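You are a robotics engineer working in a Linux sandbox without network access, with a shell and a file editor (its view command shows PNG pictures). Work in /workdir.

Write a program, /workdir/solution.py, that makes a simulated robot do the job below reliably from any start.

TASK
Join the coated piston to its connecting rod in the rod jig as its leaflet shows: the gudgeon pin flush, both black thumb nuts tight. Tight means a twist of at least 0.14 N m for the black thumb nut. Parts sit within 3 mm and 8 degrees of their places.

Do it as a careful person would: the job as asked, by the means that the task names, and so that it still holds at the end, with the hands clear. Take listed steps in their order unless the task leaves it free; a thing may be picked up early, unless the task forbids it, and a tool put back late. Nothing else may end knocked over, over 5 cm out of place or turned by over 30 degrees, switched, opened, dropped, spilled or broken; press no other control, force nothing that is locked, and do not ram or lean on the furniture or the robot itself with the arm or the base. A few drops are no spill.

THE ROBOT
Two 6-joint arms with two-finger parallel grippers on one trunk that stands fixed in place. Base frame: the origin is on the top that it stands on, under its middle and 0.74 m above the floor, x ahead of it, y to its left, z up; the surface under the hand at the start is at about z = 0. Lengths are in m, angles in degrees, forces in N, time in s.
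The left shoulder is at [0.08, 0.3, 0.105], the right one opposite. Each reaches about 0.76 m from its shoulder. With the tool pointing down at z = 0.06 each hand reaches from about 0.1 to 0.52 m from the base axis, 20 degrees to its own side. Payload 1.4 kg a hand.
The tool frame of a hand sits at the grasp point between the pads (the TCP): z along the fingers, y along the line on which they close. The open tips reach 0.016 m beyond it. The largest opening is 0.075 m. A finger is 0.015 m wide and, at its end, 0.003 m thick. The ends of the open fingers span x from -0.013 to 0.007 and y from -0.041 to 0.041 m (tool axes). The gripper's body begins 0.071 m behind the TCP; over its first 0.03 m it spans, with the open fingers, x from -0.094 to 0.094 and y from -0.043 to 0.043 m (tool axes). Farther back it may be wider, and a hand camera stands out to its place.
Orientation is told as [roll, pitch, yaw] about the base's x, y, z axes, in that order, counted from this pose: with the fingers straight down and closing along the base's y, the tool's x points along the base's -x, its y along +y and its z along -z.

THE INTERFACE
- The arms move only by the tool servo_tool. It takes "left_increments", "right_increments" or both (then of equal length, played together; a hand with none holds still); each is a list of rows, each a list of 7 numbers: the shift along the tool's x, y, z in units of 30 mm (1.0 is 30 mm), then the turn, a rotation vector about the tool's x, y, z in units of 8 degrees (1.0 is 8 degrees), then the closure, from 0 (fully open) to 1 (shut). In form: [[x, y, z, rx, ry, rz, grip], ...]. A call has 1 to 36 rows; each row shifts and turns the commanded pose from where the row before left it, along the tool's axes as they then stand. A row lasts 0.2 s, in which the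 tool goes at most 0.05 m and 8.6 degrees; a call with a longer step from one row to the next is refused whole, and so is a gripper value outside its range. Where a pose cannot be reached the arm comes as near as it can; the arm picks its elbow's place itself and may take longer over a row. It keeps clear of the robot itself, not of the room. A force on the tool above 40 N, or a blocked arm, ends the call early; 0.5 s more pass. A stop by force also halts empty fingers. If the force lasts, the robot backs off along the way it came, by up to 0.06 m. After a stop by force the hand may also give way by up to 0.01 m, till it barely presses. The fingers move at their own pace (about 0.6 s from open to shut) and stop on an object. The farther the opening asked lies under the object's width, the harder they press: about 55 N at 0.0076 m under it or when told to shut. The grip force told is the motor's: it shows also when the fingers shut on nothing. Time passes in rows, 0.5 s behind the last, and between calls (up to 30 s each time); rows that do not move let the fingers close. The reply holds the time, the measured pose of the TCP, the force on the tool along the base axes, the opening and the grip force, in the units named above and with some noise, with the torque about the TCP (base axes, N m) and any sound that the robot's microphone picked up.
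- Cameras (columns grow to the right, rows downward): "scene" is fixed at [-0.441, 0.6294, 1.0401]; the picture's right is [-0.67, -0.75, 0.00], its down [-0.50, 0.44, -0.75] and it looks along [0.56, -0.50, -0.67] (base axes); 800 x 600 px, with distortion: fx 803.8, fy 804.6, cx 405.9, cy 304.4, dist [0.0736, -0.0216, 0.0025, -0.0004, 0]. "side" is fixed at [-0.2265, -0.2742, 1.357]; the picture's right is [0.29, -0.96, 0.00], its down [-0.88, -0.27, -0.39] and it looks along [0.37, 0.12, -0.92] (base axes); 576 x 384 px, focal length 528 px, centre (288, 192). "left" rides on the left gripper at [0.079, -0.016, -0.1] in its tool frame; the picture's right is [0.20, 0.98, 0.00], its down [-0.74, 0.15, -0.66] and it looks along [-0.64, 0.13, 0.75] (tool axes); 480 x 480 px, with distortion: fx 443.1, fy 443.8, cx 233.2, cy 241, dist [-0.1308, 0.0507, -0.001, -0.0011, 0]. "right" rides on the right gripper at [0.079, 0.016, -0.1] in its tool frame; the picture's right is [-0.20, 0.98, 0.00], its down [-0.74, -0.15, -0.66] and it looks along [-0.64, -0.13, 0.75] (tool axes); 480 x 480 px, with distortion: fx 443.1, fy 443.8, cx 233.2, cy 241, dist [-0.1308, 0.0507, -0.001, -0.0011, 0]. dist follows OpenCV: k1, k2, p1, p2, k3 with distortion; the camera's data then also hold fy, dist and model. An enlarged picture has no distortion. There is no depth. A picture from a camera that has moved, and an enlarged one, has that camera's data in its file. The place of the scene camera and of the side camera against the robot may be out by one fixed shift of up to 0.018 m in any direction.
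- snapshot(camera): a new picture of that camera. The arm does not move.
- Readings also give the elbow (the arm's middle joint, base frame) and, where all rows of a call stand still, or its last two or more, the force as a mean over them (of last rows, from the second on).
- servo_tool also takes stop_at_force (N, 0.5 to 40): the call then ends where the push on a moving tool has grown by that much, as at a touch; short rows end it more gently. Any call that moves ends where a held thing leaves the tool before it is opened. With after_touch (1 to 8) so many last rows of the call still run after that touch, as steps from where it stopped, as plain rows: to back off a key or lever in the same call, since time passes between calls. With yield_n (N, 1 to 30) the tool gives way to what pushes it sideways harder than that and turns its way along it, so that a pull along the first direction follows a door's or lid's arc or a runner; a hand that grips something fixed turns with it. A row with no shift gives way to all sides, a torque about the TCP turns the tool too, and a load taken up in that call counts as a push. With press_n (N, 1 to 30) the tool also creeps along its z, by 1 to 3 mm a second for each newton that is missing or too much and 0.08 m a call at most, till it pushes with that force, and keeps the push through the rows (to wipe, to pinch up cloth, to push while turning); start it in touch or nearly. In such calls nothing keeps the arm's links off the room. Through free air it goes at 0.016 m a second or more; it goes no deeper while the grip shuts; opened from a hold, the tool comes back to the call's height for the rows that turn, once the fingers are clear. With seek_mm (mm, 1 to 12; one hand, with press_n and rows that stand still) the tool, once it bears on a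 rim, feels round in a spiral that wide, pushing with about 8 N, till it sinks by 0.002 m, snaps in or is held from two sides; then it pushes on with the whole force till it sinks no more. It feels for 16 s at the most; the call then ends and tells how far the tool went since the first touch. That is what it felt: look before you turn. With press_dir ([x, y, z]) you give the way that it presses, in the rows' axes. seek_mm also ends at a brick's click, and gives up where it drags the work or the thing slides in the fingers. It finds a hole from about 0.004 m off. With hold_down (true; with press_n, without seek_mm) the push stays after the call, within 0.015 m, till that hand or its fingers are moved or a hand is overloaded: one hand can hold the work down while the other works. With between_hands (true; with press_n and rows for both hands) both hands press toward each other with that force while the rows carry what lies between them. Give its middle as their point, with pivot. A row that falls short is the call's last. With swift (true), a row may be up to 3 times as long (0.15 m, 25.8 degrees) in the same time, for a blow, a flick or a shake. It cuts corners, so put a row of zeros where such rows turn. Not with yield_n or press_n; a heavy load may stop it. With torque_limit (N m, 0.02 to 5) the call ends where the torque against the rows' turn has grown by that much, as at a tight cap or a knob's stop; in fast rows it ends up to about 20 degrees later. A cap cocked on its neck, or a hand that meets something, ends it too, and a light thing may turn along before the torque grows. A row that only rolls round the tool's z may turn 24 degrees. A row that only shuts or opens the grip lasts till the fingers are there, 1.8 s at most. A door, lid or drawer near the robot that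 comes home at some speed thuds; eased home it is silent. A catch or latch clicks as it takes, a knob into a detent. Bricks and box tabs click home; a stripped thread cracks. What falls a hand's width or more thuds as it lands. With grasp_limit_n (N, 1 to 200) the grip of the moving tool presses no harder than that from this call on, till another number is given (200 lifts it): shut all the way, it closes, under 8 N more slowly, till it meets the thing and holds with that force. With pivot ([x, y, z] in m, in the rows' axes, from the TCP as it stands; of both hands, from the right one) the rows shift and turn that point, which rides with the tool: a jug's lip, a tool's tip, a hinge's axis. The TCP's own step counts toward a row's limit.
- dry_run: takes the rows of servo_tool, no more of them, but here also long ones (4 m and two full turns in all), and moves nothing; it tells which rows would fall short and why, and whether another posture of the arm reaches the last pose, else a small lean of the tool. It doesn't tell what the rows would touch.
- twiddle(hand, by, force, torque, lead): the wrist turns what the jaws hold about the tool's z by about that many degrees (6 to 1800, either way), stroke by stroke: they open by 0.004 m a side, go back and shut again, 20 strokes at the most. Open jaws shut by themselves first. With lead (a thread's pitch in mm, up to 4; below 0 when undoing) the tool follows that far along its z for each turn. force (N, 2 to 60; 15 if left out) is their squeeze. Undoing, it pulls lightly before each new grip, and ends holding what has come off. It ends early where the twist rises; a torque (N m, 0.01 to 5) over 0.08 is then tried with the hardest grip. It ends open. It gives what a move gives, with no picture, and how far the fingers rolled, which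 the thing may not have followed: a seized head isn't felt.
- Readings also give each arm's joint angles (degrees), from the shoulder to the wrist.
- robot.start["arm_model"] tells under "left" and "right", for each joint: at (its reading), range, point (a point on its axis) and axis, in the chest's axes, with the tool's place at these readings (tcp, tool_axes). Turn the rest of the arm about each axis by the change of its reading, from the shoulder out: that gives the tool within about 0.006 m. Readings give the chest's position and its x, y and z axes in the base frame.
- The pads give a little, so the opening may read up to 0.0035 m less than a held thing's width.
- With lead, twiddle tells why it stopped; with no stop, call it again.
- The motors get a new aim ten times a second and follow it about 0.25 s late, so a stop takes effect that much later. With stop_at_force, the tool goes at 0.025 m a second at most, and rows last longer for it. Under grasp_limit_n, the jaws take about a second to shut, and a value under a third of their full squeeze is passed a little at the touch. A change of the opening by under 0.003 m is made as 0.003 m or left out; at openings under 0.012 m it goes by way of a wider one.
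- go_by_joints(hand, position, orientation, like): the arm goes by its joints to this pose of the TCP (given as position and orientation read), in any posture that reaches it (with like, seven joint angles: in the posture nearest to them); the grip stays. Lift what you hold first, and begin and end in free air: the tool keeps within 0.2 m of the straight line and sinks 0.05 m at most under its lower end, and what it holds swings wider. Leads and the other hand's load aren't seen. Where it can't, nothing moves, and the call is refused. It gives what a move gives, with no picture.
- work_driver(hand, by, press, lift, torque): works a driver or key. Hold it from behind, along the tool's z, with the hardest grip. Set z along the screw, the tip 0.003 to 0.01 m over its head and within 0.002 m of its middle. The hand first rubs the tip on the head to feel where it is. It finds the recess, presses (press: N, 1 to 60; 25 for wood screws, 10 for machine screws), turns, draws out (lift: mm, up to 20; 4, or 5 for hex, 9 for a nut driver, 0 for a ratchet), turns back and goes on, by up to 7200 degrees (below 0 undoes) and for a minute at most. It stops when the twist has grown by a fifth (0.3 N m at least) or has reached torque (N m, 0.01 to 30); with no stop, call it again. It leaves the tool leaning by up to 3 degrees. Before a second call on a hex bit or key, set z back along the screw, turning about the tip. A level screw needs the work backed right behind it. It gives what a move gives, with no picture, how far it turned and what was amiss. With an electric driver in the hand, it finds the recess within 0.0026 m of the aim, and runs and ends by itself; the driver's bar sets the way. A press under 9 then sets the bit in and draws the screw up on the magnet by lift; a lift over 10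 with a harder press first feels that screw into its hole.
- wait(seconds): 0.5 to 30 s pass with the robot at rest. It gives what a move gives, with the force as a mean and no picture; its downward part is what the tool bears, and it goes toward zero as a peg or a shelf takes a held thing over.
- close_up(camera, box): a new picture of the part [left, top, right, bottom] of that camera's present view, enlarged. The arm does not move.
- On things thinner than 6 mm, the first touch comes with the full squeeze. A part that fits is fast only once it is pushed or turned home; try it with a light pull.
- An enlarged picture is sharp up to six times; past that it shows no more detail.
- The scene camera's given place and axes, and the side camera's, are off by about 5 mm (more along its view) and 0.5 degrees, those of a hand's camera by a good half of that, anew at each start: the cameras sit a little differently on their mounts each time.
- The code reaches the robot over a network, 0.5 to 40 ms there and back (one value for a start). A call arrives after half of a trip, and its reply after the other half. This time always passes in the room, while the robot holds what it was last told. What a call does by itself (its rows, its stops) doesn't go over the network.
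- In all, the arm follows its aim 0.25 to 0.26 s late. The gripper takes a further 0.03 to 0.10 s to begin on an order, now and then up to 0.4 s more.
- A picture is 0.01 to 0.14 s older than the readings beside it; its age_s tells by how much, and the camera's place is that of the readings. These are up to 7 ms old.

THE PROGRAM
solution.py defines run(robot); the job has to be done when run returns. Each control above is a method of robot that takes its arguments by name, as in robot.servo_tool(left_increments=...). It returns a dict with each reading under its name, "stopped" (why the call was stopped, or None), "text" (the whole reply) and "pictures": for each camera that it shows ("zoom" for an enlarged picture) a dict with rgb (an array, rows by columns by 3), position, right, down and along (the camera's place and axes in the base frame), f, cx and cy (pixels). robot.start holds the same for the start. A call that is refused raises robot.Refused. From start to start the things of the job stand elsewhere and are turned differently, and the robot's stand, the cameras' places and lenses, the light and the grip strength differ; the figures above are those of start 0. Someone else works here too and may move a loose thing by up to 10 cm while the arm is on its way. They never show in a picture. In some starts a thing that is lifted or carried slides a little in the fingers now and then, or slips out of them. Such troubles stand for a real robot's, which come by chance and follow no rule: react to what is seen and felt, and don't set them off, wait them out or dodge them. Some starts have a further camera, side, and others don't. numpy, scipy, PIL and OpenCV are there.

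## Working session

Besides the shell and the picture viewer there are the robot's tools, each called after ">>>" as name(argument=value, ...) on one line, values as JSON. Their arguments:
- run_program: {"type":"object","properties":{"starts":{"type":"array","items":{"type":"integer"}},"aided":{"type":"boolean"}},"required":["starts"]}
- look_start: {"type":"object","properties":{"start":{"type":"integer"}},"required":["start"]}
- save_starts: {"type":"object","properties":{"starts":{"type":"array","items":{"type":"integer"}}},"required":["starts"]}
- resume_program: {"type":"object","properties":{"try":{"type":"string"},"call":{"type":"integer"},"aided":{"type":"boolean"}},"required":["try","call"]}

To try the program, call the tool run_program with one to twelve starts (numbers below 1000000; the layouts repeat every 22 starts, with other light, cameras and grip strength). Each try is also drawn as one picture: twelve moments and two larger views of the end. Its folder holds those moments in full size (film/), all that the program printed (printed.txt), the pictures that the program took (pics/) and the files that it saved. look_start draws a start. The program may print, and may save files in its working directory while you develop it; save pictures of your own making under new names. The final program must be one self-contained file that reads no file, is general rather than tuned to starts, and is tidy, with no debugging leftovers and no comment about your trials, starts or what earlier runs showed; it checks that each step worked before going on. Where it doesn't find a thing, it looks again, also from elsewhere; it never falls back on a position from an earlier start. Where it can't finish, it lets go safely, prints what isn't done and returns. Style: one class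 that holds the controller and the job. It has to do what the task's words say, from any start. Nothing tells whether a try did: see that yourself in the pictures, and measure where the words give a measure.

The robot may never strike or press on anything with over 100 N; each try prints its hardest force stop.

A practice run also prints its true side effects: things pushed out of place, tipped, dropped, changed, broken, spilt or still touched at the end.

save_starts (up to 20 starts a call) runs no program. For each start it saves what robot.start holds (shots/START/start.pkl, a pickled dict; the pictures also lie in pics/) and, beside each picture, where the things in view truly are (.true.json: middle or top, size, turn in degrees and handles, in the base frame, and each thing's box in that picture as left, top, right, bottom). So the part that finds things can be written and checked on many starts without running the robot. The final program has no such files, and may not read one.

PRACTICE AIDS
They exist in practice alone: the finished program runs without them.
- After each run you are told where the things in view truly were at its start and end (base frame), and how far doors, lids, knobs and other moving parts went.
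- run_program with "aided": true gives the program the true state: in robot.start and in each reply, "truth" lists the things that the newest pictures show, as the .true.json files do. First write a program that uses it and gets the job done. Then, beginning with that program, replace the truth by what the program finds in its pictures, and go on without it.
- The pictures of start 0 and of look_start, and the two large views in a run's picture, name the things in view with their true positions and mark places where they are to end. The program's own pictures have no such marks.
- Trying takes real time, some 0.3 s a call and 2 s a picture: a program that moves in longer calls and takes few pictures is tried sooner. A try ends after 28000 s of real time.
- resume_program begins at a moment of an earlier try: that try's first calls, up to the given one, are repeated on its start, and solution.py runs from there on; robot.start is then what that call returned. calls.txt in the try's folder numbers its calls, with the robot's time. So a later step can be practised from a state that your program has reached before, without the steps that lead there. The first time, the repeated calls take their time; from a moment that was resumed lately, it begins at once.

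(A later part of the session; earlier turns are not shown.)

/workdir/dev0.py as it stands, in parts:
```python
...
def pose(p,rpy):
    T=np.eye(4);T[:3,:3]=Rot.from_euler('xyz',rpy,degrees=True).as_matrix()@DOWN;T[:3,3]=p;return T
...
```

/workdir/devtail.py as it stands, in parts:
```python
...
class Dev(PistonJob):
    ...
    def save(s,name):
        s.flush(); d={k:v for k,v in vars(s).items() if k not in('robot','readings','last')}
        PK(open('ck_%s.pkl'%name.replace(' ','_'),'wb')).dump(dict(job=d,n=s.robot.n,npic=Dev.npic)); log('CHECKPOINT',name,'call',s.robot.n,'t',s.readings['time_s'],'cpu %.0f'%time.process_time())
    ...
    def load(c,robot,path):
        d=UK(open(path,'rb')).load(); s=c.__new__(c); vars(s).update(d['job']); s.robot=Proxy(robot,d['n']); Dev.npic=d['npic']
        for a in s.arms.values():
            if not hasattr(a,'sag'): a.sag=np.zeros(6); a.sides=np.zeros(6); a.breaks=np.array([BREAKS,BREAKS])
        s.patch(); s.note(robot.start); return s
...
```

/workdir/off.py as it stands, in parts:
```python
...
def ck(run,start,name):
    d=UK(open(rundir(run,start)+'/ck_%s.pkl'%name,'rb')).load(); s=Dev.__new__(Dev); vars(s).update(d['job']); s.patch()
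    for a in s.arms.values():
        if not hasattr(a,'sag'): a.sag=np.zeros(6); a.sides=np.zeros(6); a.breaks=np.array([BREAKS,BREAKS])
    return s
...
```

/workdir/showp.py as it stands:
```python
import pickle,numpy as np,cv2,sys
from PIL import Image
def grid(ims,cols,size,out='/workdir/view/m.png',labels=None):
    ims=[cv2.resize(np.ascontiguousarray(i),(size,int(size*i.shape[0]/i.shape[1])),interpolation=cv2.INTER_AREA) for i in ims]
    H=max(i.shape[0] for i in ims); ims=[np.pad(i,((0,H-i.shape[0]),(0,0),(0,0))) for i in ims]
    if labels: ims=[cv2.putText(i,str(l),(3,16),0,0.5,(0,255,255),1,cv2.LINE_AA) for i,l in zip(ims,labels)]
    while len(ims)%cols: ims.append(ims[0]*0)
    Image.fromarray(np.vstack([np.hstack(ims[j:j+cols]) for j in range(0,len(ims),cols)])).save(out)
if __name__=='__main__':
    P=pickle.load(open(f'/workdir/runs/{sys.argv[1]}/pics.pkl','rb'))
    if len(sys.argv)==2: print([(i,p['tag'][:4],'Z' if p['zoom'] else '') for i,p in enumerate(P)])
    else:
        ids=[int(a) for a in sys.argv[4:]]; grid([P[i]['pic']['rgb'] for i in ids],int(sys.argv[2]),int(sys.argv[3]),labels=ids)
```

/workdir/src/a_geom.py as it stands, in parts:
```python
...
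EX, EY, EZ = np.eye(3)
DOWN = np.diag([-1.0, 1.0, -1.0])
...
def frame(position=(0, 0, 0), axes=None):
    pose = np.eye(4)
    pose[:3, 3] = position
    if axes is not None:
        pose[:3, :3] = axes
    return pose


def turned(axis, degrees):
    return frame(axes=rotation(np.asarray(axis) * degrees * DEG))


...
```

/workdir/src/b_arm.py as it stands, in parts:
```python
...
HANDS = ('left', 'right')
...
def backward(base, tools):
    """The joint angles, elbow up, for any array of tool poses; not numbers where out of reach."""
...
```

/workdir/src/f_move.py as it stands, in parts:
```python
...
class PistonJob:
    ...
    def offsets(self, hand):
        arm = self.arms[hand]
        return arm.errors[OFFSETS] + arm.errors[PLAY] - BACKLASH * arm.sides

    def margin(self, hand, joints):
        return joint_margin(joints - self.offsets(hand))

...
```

```bash
cd /workdir && cut -c1-150 runs/023_start0/log.txt | sed -n 10,130p
```

```text
  #81 l   rod 57/561 0.3
 watcher True az 164 el 19 d 239 1.9s
  #82 l [-1.89  0.68 48.60 |-0.07 -0.10 -0.42]  rod 67/565 0.3
  #83 r [-3.10  3.72 44.39 | 1.33  0.21 -0.78]  jig 55/356 2.9 !pis 24/130 2.7 rod 64/365 4.7
  settle True 1 4.9 -> [ 1.51  0.42 -0.58 |-1.13 -0.40 -0.81] F [-0.4, 0.5, -2.4]
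  #84 l [-1.18 -0.64 45.38 | 1.04  0.36  0.91]  rod 65/564 0.1
  #85 r [-1.66 -0.58 45.14 | 1.10  0.33  0.71]  jig 54/350 0.1 !pis 25/142 3.0 rod 62/370 0.6
  #86 l [-2.06 -0.18 33.00 | 0.12  0.24 -0.19]  jig 69/67 3.1 rod 65/561 0.1
  #87 r [-2.58  1.47 32.27 | 0.30  0.24 -0.23]  jig 58/424 0.1 cup 50/25 3.5 !pis 33/177 3.3 rod 60/360 1.6
  settle True 4 3.0 -> [-0.53  0.00 -1.34 |-0.61 -0.66  0.34] F [-0.9, 0.1, -2.4]
  #88 l [ 0.67 -0.27 33.67 | 0.56  0.66 -0.31]  jig 68/74 1.2 rod 65/564 0.1
  #89 r [ 0.70 -0.28 33.64 | 0.58  0.64 -0.34]  jig 57/418 0.0 cup 49/25 0.9 !pis 33/171 2.5 rod 57/349 0.3
  settle False 20 4.1 -> [-0.48  0.74 -2.25 |-0.49 -0.52  0.88] F [1.3, 0.1, -0.9]
  #90 l [ 1.02 -0.53 31.96 | 0.48  0.52 -0.77]  jig 72/90 1.0 rod 65/564 0.1
  #91 r [ 0.83 -0.92 31.76 | 0.62  0.51 -1.64]  jig 59/430 0.3 cup 46/24 0.7 pis 33/180 2.7 rod 59/351 0.5
  settle True 1 1.6 -> [-0.18 -0.04 -0.02 |-0.63 -0.56  1.61] F [0.3, -1.4, -2.2]
  #92 l [-0.07 -0.06 31.59 | 0.67  0.59 -1.62]  jig 71/89 0.7 rod 66/569 0.0
  #93 r [-0.03 -0.03 31.57 | 0.76  0.57 -1.28]  jig 58/427 0.1 cup 47/18 0.7 pis 35/181 0.4 rod 60/356 0.1
  settle False 13 4.0 -> [-2.20  1.49 -3.38 |-0.01  0.27  1.40] F [-2.5, 0.4, -2.6]
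  #94 l [ 2.43 -1.66 31.96 |-0.06 -0.33 -1.42]  jig 70/92 0.2 rod 59/565 0.4
  #95 r [ 2.01 -0.41 31.69 | 0.18 -0.25 -1.38]  jig 57/423 0.0 cup 51/19 0.5 !pis 27/173 0.5 rod 46/362 1.1
  settle True 0 2.2 -> [-2.02  0.38 -0.00 |-0.19  0.25  1.38] F [-2.5, 0.4, -2.6]
  #96 l [ 2.13 -0.27 31.75 | 0.26 -0.29 -1.40]  jig 72/90 0.2 rod 63/568 0.3
  #97 r [ 2.17 -0.07 31.73 | 0.46 -0.32 -1.36]  jig 57/423 0.0 cup 46/16 0.3 !pis 28/176 0.4 rod 49/369 0.2
  settle True 0 2.3 -> [-2.17  0.03 -0.00 |-0.46  0.32  1.36] F [-2.5, 0.4, -2.6]
  #98 l [ 2.23  0.03 31.75 | 0.53 -0.34 -1.37]  jig 71/92 0.1 rod 65/564 0.2
  #99 r [ 2.27  0.25 31.75 | 0.74 -0.36 -1.34]  jig 57/425 0.0 !pis 29/172 0.5 rod 52/368 0.3
  settle True 0 2.4 -> [-2.27 -0.29  0.00 |-0.74  0.35  1.34] F [-2.5, 0.4, -2.6]
  #100 l [ 2.27  0.32 31.75 | 0.80 -0.35 -1.34]  jig 70/93 0.1 rod 66/568 0.1
  #101 r [ 2.30  0.48 31.75 | 0.95 -0.37 -1.33]  jig 58/424 0.0 !pis 29/170 0.6 rod 57/363 0.2
  settle True 1 2.5 -> [ 0.35 -0.53 -0.13 |-0.92 -0.80  1.40] F [-0.6, 0.3, -3.5]
  #102 l [-0.64  0.46 31.90 | 0.97  0.86 -1.42]  jig 69/88 0.6 rod 66/572 0.1
  #103 r [-0.68  0.80 31.71 | 1.13  0.83 -1.45]  jig 57/421 0.1 cup 56/19 0.3 !pis 29/178 1.1 rod 57/363 0.3
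  settle True 1 1.5 -> [-0.37 -0.05  0.31 |-0.91 -0.71  1.44] F [-1.8, -0.3, -2.1]
  #104 l [ 0.34 -0.13 31.76 | 0.92  0.67 -1.46]  jig 73/95 0.2 rod 64/567 0.1
  #105 r [ 0.25  0.33 31.59 | 1.09  0.66 -1.45]  jig 58/430 0.0 cup 54/18 0.2 !pis 28/178 0.9 rod 56/359 0.3
  settle False 8 4.0 -> [-1.16  0.97 -3.78 | 0.47  0.83  1.55] F [-0.1, -0.2, -1.3]
  #106 l [ 1.61 -1.27 31.92 |-0.51 -0.85 -1.53]  jig 70/91 1.2 rod 64/569 0.3
  #107 r [ 1.16  0.10 31.52 |-0.22 -0.80 -1.51]  jig 56/426 0.0 cup 52/16 0.1 !pis 25/179 0.5 rod 52/367 1.2
  settle False 5 4.1 -> [-1.50  0.92 -3.86 | 0.68  0.64  1.43] F [-1.0, 0.5, 0.0]
  #108 l [ 1.67 -0.94 31.82 |-0.66 -0.63 -1.44]  jig 69/92 0.3 rod 60/568 0.3
  #109 r [ 2.39  1.58 31.54 | 1.31 -0.78 -1.55]  jig 56/431 0.0 cup 56/16 0.1 !pis 24/176 0.1 rod* 60/358 1.3
  settle True 1 3.1 -> [-1.23  0.20 -0.07 |-0.71 -0.55  1.14] F [-0.2, 0.3, -1.1]
  #110 l [ 0.75 -0.24 31.82 | 0.58  0.71 -0.95]  jig 70/98 0.3 rod 64/570 0.7
  #111 r [ 0.72  0.07 31.71 | 0.66  0.67 -1.03]  jig 58/425 0.3 cup 43/15 0.1 !pis 30/173 1.6 rod 59/357 0.2
  settle False 5 4.1 -> [-2.22  1.36 -4.11 |-0.10 -0.41  1.04] F [-0.7, -0.2, -1.9]
  #112 l [ 2.30 -1.43 32.13 | 0.11  0.41 -1.05]  jig 69/102 0.3 rod 62/567 0.5
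  #113 r [ 2.04 -0.57 31.83 | 0.34  0.41 -1.04]  jig 57/431 0.0 cup 46/14 0.1 !pis 28/180 2.1 rod 52/360 0.6
  settle True 0 2.2 -> [-2.05  0.54 -0.00 |-0.33 -0.42  1.04] F [-0.7, -0.2, -1.9]
  #114 l [ 2.07 -0.48 31.92 | 0.37  0.41 -1.04]  jig 68/103 0.3 rod 64/571 0.2
  #115 r [ 2.08 -0.27 31.88 | 0.53  0.37 -1.04]  jig 58/427 0.0 cup 45/16 0.1 !pis 25/171 0.6 rod 56/363 0.1
  settle True 0 2.2 -> [-2.09  0.24 -0.00 |-0.52 -0.38  1.04] F [-0.7, -0.2, -1.9]
  #116 l [ 2.10 -0.23 31.89 | 0.56  0.38 -1.03]  jig 68/103 0.0 rod 63/569 0.1
  #117 r [ 2.11 -0.06 31.88 | 0.70  0.35 -1.04]  jig 57/426 0.0 cup 45/14 0.1 !pis 31/186 2.7 rod 56/363 0.1
  settle True 0 2.2 -> [-2.11  0.03 -0.00 |-0.70 -0.37  1.04] F [-0.7, -0.2, -1.9]
  #118 l [ 2.10 -0.03 31.89 | 0.72  0.37 -1.03]  jig 70/104 0.1 rod 64/570 0.0
  #119 r [ 2.12  0.08 31.89 | 0.82  0.35 -1.04]  jig 58/424 0.0 !pis 28/181 2.3 rod 57/359 0.1
  settle True 0 2.2 -> [-2.12 -0.11 -0.00 |-0.82 -0.36  1.04] F [-0.7, -0.2, -1.9]
  #120 l [ 2.12  0.09 31.90 | 0.82  0.35 -1.03]  jig 67/106 0.0 rod 64/566 0.0
  #121 r [ 2.14  0.19 31.90 | 0.91  0.33 -1.04]  jig 57/421 0.0 !pis 29/179 2.4 rod 57/361 0.1
  settle True 0 2.3 -> [-2.13 -0.23 -0.00 |-0.90 -0.35  1.04] F [-0.7, -0.2, -1.9]
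  #122 l [ 2.18  0.18 31.90 | 0.91  0.33 -1.03]  jig 70/103 0.2 rod 64/576 0.0
  #123 r [ 2.19  0.27 31.90 | 0.99  0.32 -1.04]  jig 58/420 0.0 !pis 30/182 2.4 rod 60/361 0.1
 watcher True az -167 el 55 d 269 1.9s
  #124 l [ 2.44  0.48 31.88 | 1.05  0.48 -1.01]  jig 70/100 0.4 rod 63/578 0.0
  #125 r [ 3.00  0.38 32.04 | 1.07  0.47 -1.14]  jig 64/550 3.0 cup 66/54 0.2 pis 39/251 1.7 rod 53/381 0.5
 orbit az -84 el 6
  #126 r [ 3.18  0.65 31.72 | 1.12  0.51 -1.13]  jig 67/409 3.5 cup 70/32 1.8 !pis 29/275 2.4 rod 63/506 2.0
 orbit az -44 el 64
  #127 r [ 2.68  1.20 31.26 | 1.28  0.62 -1.45]  jig 66/486 5.2 cup 62/70 1.5 pis 46/345 2.4 rod 56/400 2.7
 orbit az 157 el 1
  #128 r [ 3.20  1.51 31.40 | 1.32  0.61 -1.43]  jig 61/429 4.0 !pis 17/119 0.9 rod 63/412 2.1
 orbit az -135 el 1
  #129 r [ 3.39  1.75 31.40 | 1.36  0.66 -1.40]  jig 62/404 2.0 !pis 17/144 2.3 rod 65/492 2.0
 orbit az -109 el 41
  #130 r [ 3.57  1.83 31.45 | 1.38  0.70 -1.40]  jig 64/664 1.9 cup 71/113 2.0 pis 33/453 2.3 rod 56/523 1.3
 orbit az 136 el 56
  #131 r [ 3.48  1.70 31.50 | 1.40  0.69 -1.46]  jig 60/461 1.8 cup 50/28 1.8 pis 34/215 4.5 rod 53/215 2.8
 orbit az -170 el 12
  #132 r [ 3.56  1.74 31.47 | 1.41  0.70 -1.46]  jig 62/457 1.6 cup 54/24 1.6 !pis 23/146 2.0 rod 60/342 0.6
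  #133 l [ 3.64  1.80 31.53 | 1.41  0.69 -1.46]  jig 66/110 0.7 rod 63/579 0.0
  #134 r [ 3.68  1.77 31.51 | 1.40  0.64 -1.44]  jig 65/566 1.9 cup 67/52 0.5 pis 35/247 2.3 rod 53/381 0.2
  settle False 10 4.2 -> [-0.83  1.03 -0.28 | 0.43 -0.45  1.10] F [1.8, -0.4, -2.5]
  #135 l [ 0.50 -1.52 32.14 |-0.45  0.60 -1.10]  jig 70/106 1.5 rod 61/572 0.3
  #136 r [ 0.06 -0.42 32.14 |-0.26  0.81 -1.12]  jig 65/577 0.0 cup 70/51 0.3 pis 34/237 0.0 rod 48/391 1.2
  #137 l [-0.00 -1.99 32.47 |-1.02 -0.44 -0.26]  jig 69/113 0.8 rod 60/579 0.3
  #138 r [-0.29 -1.08 32.08 |-0.86 -0.40 -0.35]  jig 63/573 0.0 cup 67/56 0.3 pis 36/228 0.2 rod 46/375 1.0
  #139 l [ 0.23 -1.23 32.28 |-0.84 -0.53 -0.24]  jig 71/111 0.4 rod 61/572 0.2
  #140 r [ 0.13 -0.71 32.03 |-0.64 -0.51 -0.29]  jig 64/578 0.0 cup 68/50 0.0 pis 37/226 0.2 rod 46/381 0.5
  #141 l [ 0.40 -0.62 32.08 |-0.63 -0.58 -0.22]  jig 71/112 0.4 rod 62/570 0.1
  #142 r [ 0.35 -0.33 32.01 |-0.49 -0.57 -0.26]  jig 64/572 0.0 cup 69/51 0.0 pis 36/228 0.1 rod 50/374 0.2
  #143 l [ 0.64 -0.35 32.10 |-0.46 -0.57 -0.13]  jig 71/111 0.2 rod 61/583 0.1
  #144 r [ 0.64 -0.19 32.06 |-0.31 -0.56 -0.15]  jig 64/574 0.3 cup 66/51 0.1 pis 36/236 0.2 rod 50/379 0.2
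  #145 l [ 0.27 -0.77 32.14 |-0.87 -0.41  0.12]  jig 72/115 0.4 rod 63/572 0.1
  #146 r [ 0.20 -0.42 32.01 |-0.73 -0.41  0.11]  jig 63/581 0.0 cup 70/53 0.1 pis 37/225 0.1 rod 49/376 0.3
  #147 l [ 1.92 -2.19 32.57 |-0.82 -0.65 -0.07]  jig 71/122 0.6 rod 61/582 0.2
  #148 r [ 1.80 -1.78 32.37 |-0.70 -0.63 -0.09]  jig 66/582 0.0 cup 69/51 0.2 pis 35/234 0.1 rod 45/376 0.4
  settle True 1 2.6 -> [-0.80 -0.44  0.58 | 0.71  0.65 -0.14] F [-2.6, 3.0, 0.6]
  #149 l [ 0.03 -0.03 31.82 |-0.70 -0.66  0.04]  jig 73/119 1.2 rod 62/574 0.1
  #150 r [ 0.04  0.16 31.82 |-0.52 -0.62 -0.01]  jig 64/575 0.0 cup 68/52 0.1 pis 36/232 0.1 rod 49/374 0.2
  #151 l [ 1.72 -2.41 32.61 |-0.70 -0.24 -0.14]  jig 72/129 0.4 rod 57/581 0.4
  #152 r [ 2.52  0.52 31.55 | 1.22 -1.01  0.34]  jig 65/578 0.0 cup 68/55 0.2 pis 35/234 0.0 rod* 55/356 1.9
  settle True 1 2.7 -> [ 0.17 -0.65  0.10 |-1.20 -0.24 -0.17] F [0.5, -0.1, -1.5]
  #153 l [-1.07  0.50 31.59 | 1.13  0.62 -0.09]  jig 73/125 0.7 rod 61/578 0.6
  #154 r [-1.01  0.57 31.45 | 1.17  0.46 -0.06]  jig 64/583 0.0 cup 69/56 0.1 pis 36/225 0.2 rod 54/373 0.2
  #155 l [-1.20  0.25 31.49 | 0.23  0.98  0.01]  jig 71/128 0.9 rod 62/577 0.1
  #156 r [-1.19  0.38 31.37 | 0.33  0.85  0.04]  jig 63/583 0.0 cup 68/50 0.1 pis 36/227 0.2 rod 54/385 0.2
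  #157 l [-0.94  0.11 31.59 |-0.22  0.28 -0.01]  jig 74/127 0.1 rod 62/576 0.1
  #158 r [-0.95  0.40 31.46 |-0.10  0.22 -0.01]  jig 63/583 0.0 cup 67/52 0.3 pis 35/232 0.2 rod 54/386 0.4
  #159 l [-0.95  0.40 31.48 |-0.11  0.24 -0.04]  jig 73/130 0.1 rod 63/582 0.0
  #160 r [-0.90  0.44 31.48 |-0.06  0.18 -0.02]  jig 64/577 0.0 cup 69/55 0.0 pis 37/228 0.1 rod 53/382 0.1
  #161 l [-0.93  0.43 31.50 |-0.07  0.20 -0.05]  jig 73/127 0.1 rod 63/582 0.0
  #162 r [-0.89  0.46 31.50 |-0.04  0.16 -0.03]  jig 65/577 0.0 cup 69/52 0.1 pis 37/217 0.1 rod 53/377 0.1
  #163 l [-0.93  0.44 31.51 |-0.05  0.18 -0.05]  jig 72/126 0.0 rod 63/580 0.0
  #164 r [-0.90  0.47 31.52 |-0.01  0.16  0.00]  jig 65/578 0.0 cup 69/51 0.1 pis 36/218 0.1 rod 53/379 0.1
  #165 l [-0.92  0.46 31.52 |-0.03  0.18 -0.02]  jig 74/126 0.0 rod 62/582 0.0
  #166 r [-0.89  0.48 31.53 |-0.01  0.16  0.01]  jig 65/579 0.0 cup 69/50 0.1 pis 37/224 0.1 rod 54/379 0.0
  #167 l [-0.91  0.47 31.53 |-0.03  0.18 -0.01]  jig 74/126 0.1 rod 62/586 0.0
  #168 r [-0.89  0.50 31.54 | 0.00  0.16  0.01]  jig 65/576 0.0 cup 69/51 0.1 pis 38/228 0.1 rod 55/379 0.0
  #169 l [-0.89  0.49 31.54 |-0.01  0.17 -0.01]  jig 74/126 0.0 rod 62/583 0.0
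  #170 r [-0.88  0.50 31.55 | 0.02  0.16  0.03]  jig 65/576 0.0 cup 71/51 0.1 pis 36/229 0.1 rod 54/380 0.0
```

```bash
cd /workdir && python off.py 23 3 480 0:126,127,129 && cp view/m.png view/a.png && python off.py -p 23 3 480 0:126,127,129 && python -c "
from PIL import Image; import numpy as np
Image.fromarray(np.vstack([np.array(Image.open('view/m.png')),np.array(Image.open('view/a.png'))])).save('view/m.png')"
```

```text
(no output)
```

View /workdir/view/m.png

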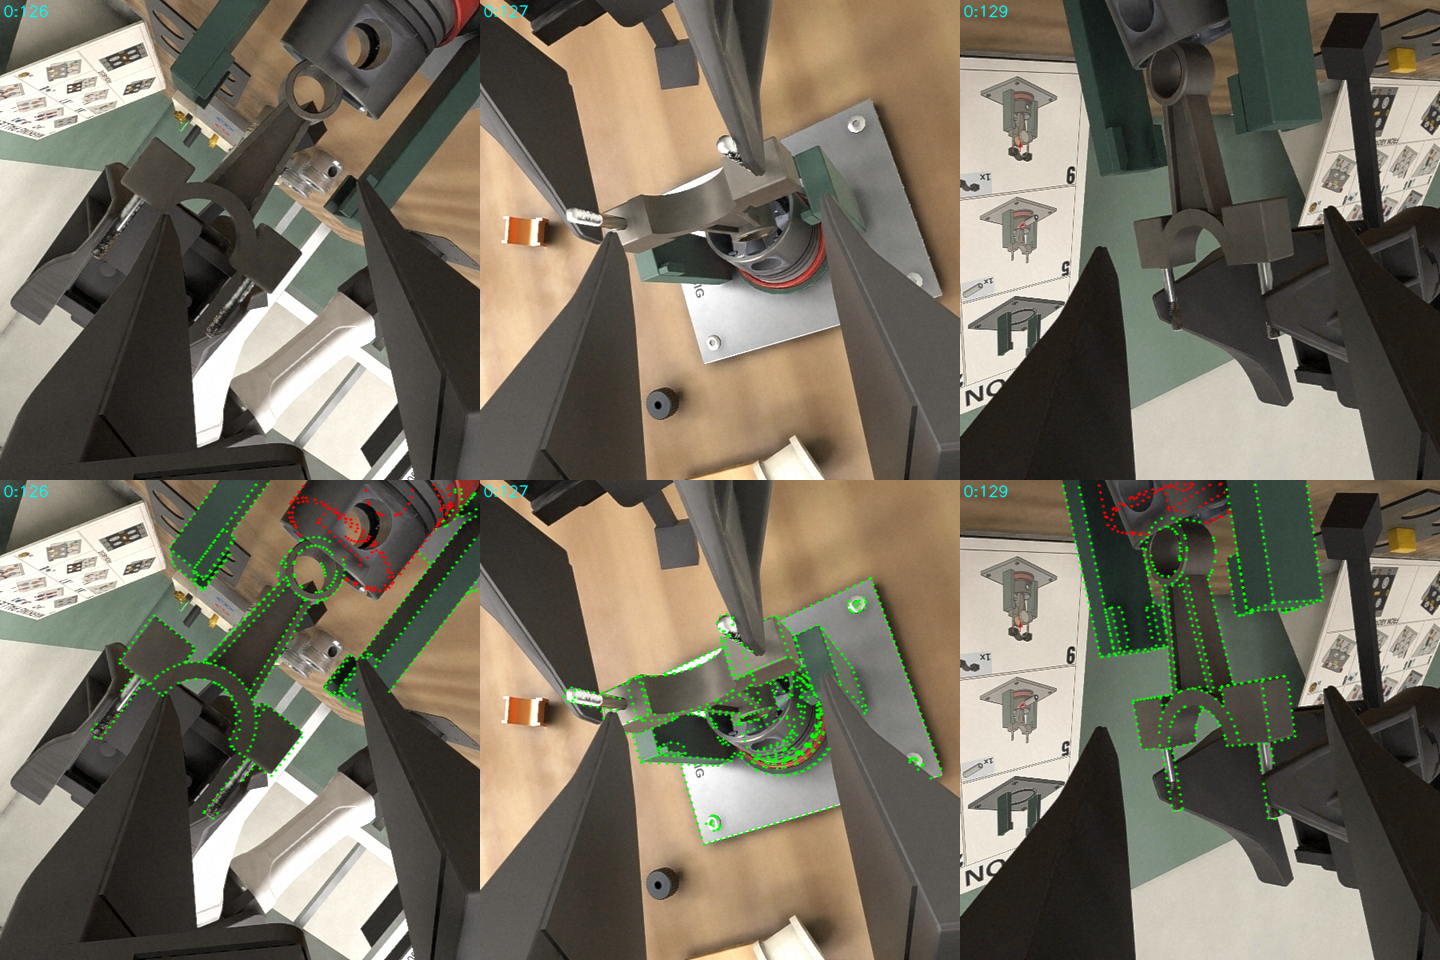

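```bash
cd /workdir && ls runs/023_start0/film runs/016_start0/film | head -40; sed -n '316,322p' runs/016_start0/calls.txt | cut -c1-150;  sed -n '316,324p' runs/023_start0/calls.txt | cut -c1-150; python - <<'E'
import pickle,numpy as np
a=pickle.load(open('/workdir/runs/016_start0/pulses.pkl','rb')); b=pickle.load(open('/workdir/runs/023_start0/pulses.pkl','rb'))
np.set_printoptions(precision=2,suppress=True)
for h in('left','right'):
    print(h,np.degrees([x for x in a if x[0]==h][-1][5]),np.degrees([x for x in b if x[0]==h][0][1]))
E
```

```text
runs/016_start0/film:
00_112s.png
01_127s.png
02_142s.png
03_171s.png
04_191s.png
05_212s.png
06_236s.png
07_262s.png
08_291s.png
09_328s.png
10_365s.png
11_400s.png

runs/023_start0/film:
00_400s.png
01_421s.png
02_421s.png
03_452s.png
04_476s.png
05_502s.png
06_502s.png
07_535s.png
08_566s.png
09_596s.png
10_596s.png
11_622s.png
316 399.7 s servo_tool
317 399.7 s close_up
318 400.2 s close_up
316 399.7 s servo_tool
317 399.7 s close_up
318 400.6 s close_up
319 404.8 s servo_tool
320 405.9 s servo_tool
321 413.6 s servo_tool
322 413.6 s close_up
323 415.9 s servo_tool
324 416.8 s servo_tool
left [-39.87 -18.8   50.37   6.4  -21.93  72.16] [-40.04 -18.76  50.4    6.19 -21.77  72.01]
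right [34.35 10.89  6.58 57.63 -7.46 33.07] [34.48 10.62  6.4  57.7  -7.38 33.31]
```

```bash
cd /workdir && python - <<'E'
from showp import *
ims=[np.array(Image.open(f).convert('RGB')) for f in('runs/016_start0/film/11_400s.png','runs/023_start0/film/00_400s.png')]
print(ims[0].shape)
grid(ims,2,600)
E
```

```text
(400, 640, 3)
```

View /workdir/view/m.png

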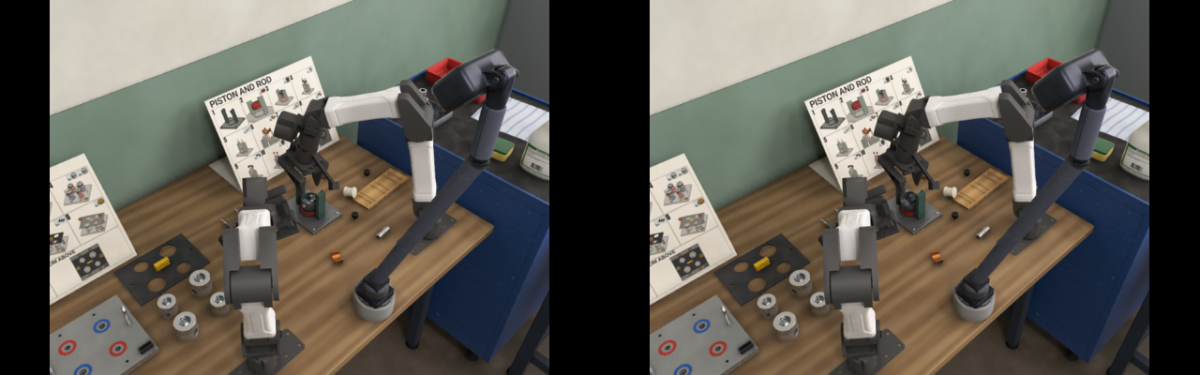

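```bash
cd /workdir
cat > t42.py <<'E'
from off import *
import pickle
s=pickle.load(open('shots/0/start.pkl','rb')); m=s['arm_model']['right']; print([j['range'] for j in m['joints']] if 'joints' in m else m.keys())
for st in (0,1,3,4):
    j=ck(14,st,'survey'); print(st,j.jig.pose[:3,3],[np.degrees(j.offsets(h)).round(1) for h in HANDS])
    for h in HANDS:
      out=[]
      for sx in(-1,1):
        for z in (155,165,175,185):
            T=np.array([j.jig.pose@frame((sx*.0285,0,z*1e-3))@turned(EZ,a)@frame(axes=DOWN) for a in range(0,360,10)])
            mg=j.margin(h,backward(j.arms[h].base,T)); out.append('%d:%.0f(%d)'%(z,mg.max(),(mg>0).sum()*10))
      print('  ',h,*out)
E
python t42.py; ls runs/*/pics.pkl; ls view
```

```text
dict_keys(['at', 'range', 'point', 'axis', 'slides', 'tcp', 'tool_axes'])
0 [ 0.34 -0.1   0.  ] [array([ 0.8,  0.1,  0.3,  2.9,  0.2, -0.7]), array([ 0.4,  0. ,  0.2,  2.1, -0.7,  0.6])]
   left 155:-17(0) 165:-39(0) 175:-99(0) 185:-99(0) 155:-99(0) 165:-99(0) 175:-99(0) 185:-99(0)
   right 155:8(250) 165:5(250) 175:3(180) 185:1(60) 155:5(170) 165:3(100) 175:1(40) 185:-2(0)
1 [ 0.28 -0.06  0.  ] [array([ 0.1,  0.1, -0.3,  4.4, -0.3,  1. ]), array([ 0.2, -0.2, -0.3,  1. , -1.6, -1.6])]
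   left 155:3(50) 165:0(10) 175:-2(0) 185:-5(0) 155:-2(0) 165:-4(0) 175:-8(0) 185:-12(0)
   right 155:6(250) 165:4(250) 175:2(120) 185:-0(0) 155:5(160) 165:3(90) 175:0(10) 185:-2(0)
3 [ 0.33 -0.12  0.  ] [array([ 0.4,  0.3, -0.7, -2.1,  0.2,  0.4]), array([ 0.5, -0. , -0.6,  2.3, -0.4, -0.7])]
   left 155:-99(0) 165:-99(0) 175:-99(0) 185:-99(0) 155:-99(0) 165:-99(0) 175:-99(0) 185:-99(0)
   right 155:8(250) 165:6(250) 175:3(200) 185:1(80) 155:6(180) 165:4(110) 175:1(40) 185:-1(0)
4 [ 0.29 -0.05  0.  ] [array([-0.7, -0.1, -0.7,  2.1,  2.4,  3.4]), array([-0.3, -0. , -0.5, -0.6, -0.1, -0.5])]
   left 155:1(10) 165:-2(0) 175:-5(0) 185:-7(0) 155:-4(0) 165:-7(0) 175:-11(0) 185:-13(0)
   right 155:5(250) 165:3(150) 175:0(30) 185:-2(0) 155:3(100) 165:1(40) 175:-2(0) 185:-4(0)
runs/005_start0/pics.pkl
runs/006_start0/pics.pkl
runs/007_start7/pics.pkl
runs/008_start7/pics.pkl
runs/009_start7/pics.pkl
runs/010_start19/pics.pkl
a.png
b.png
m.png
ortho0.png
ortho1.png
scenes0.png
scenes1.png
scenes2.png
scenes3.png
sides0.png
sides1.png
```

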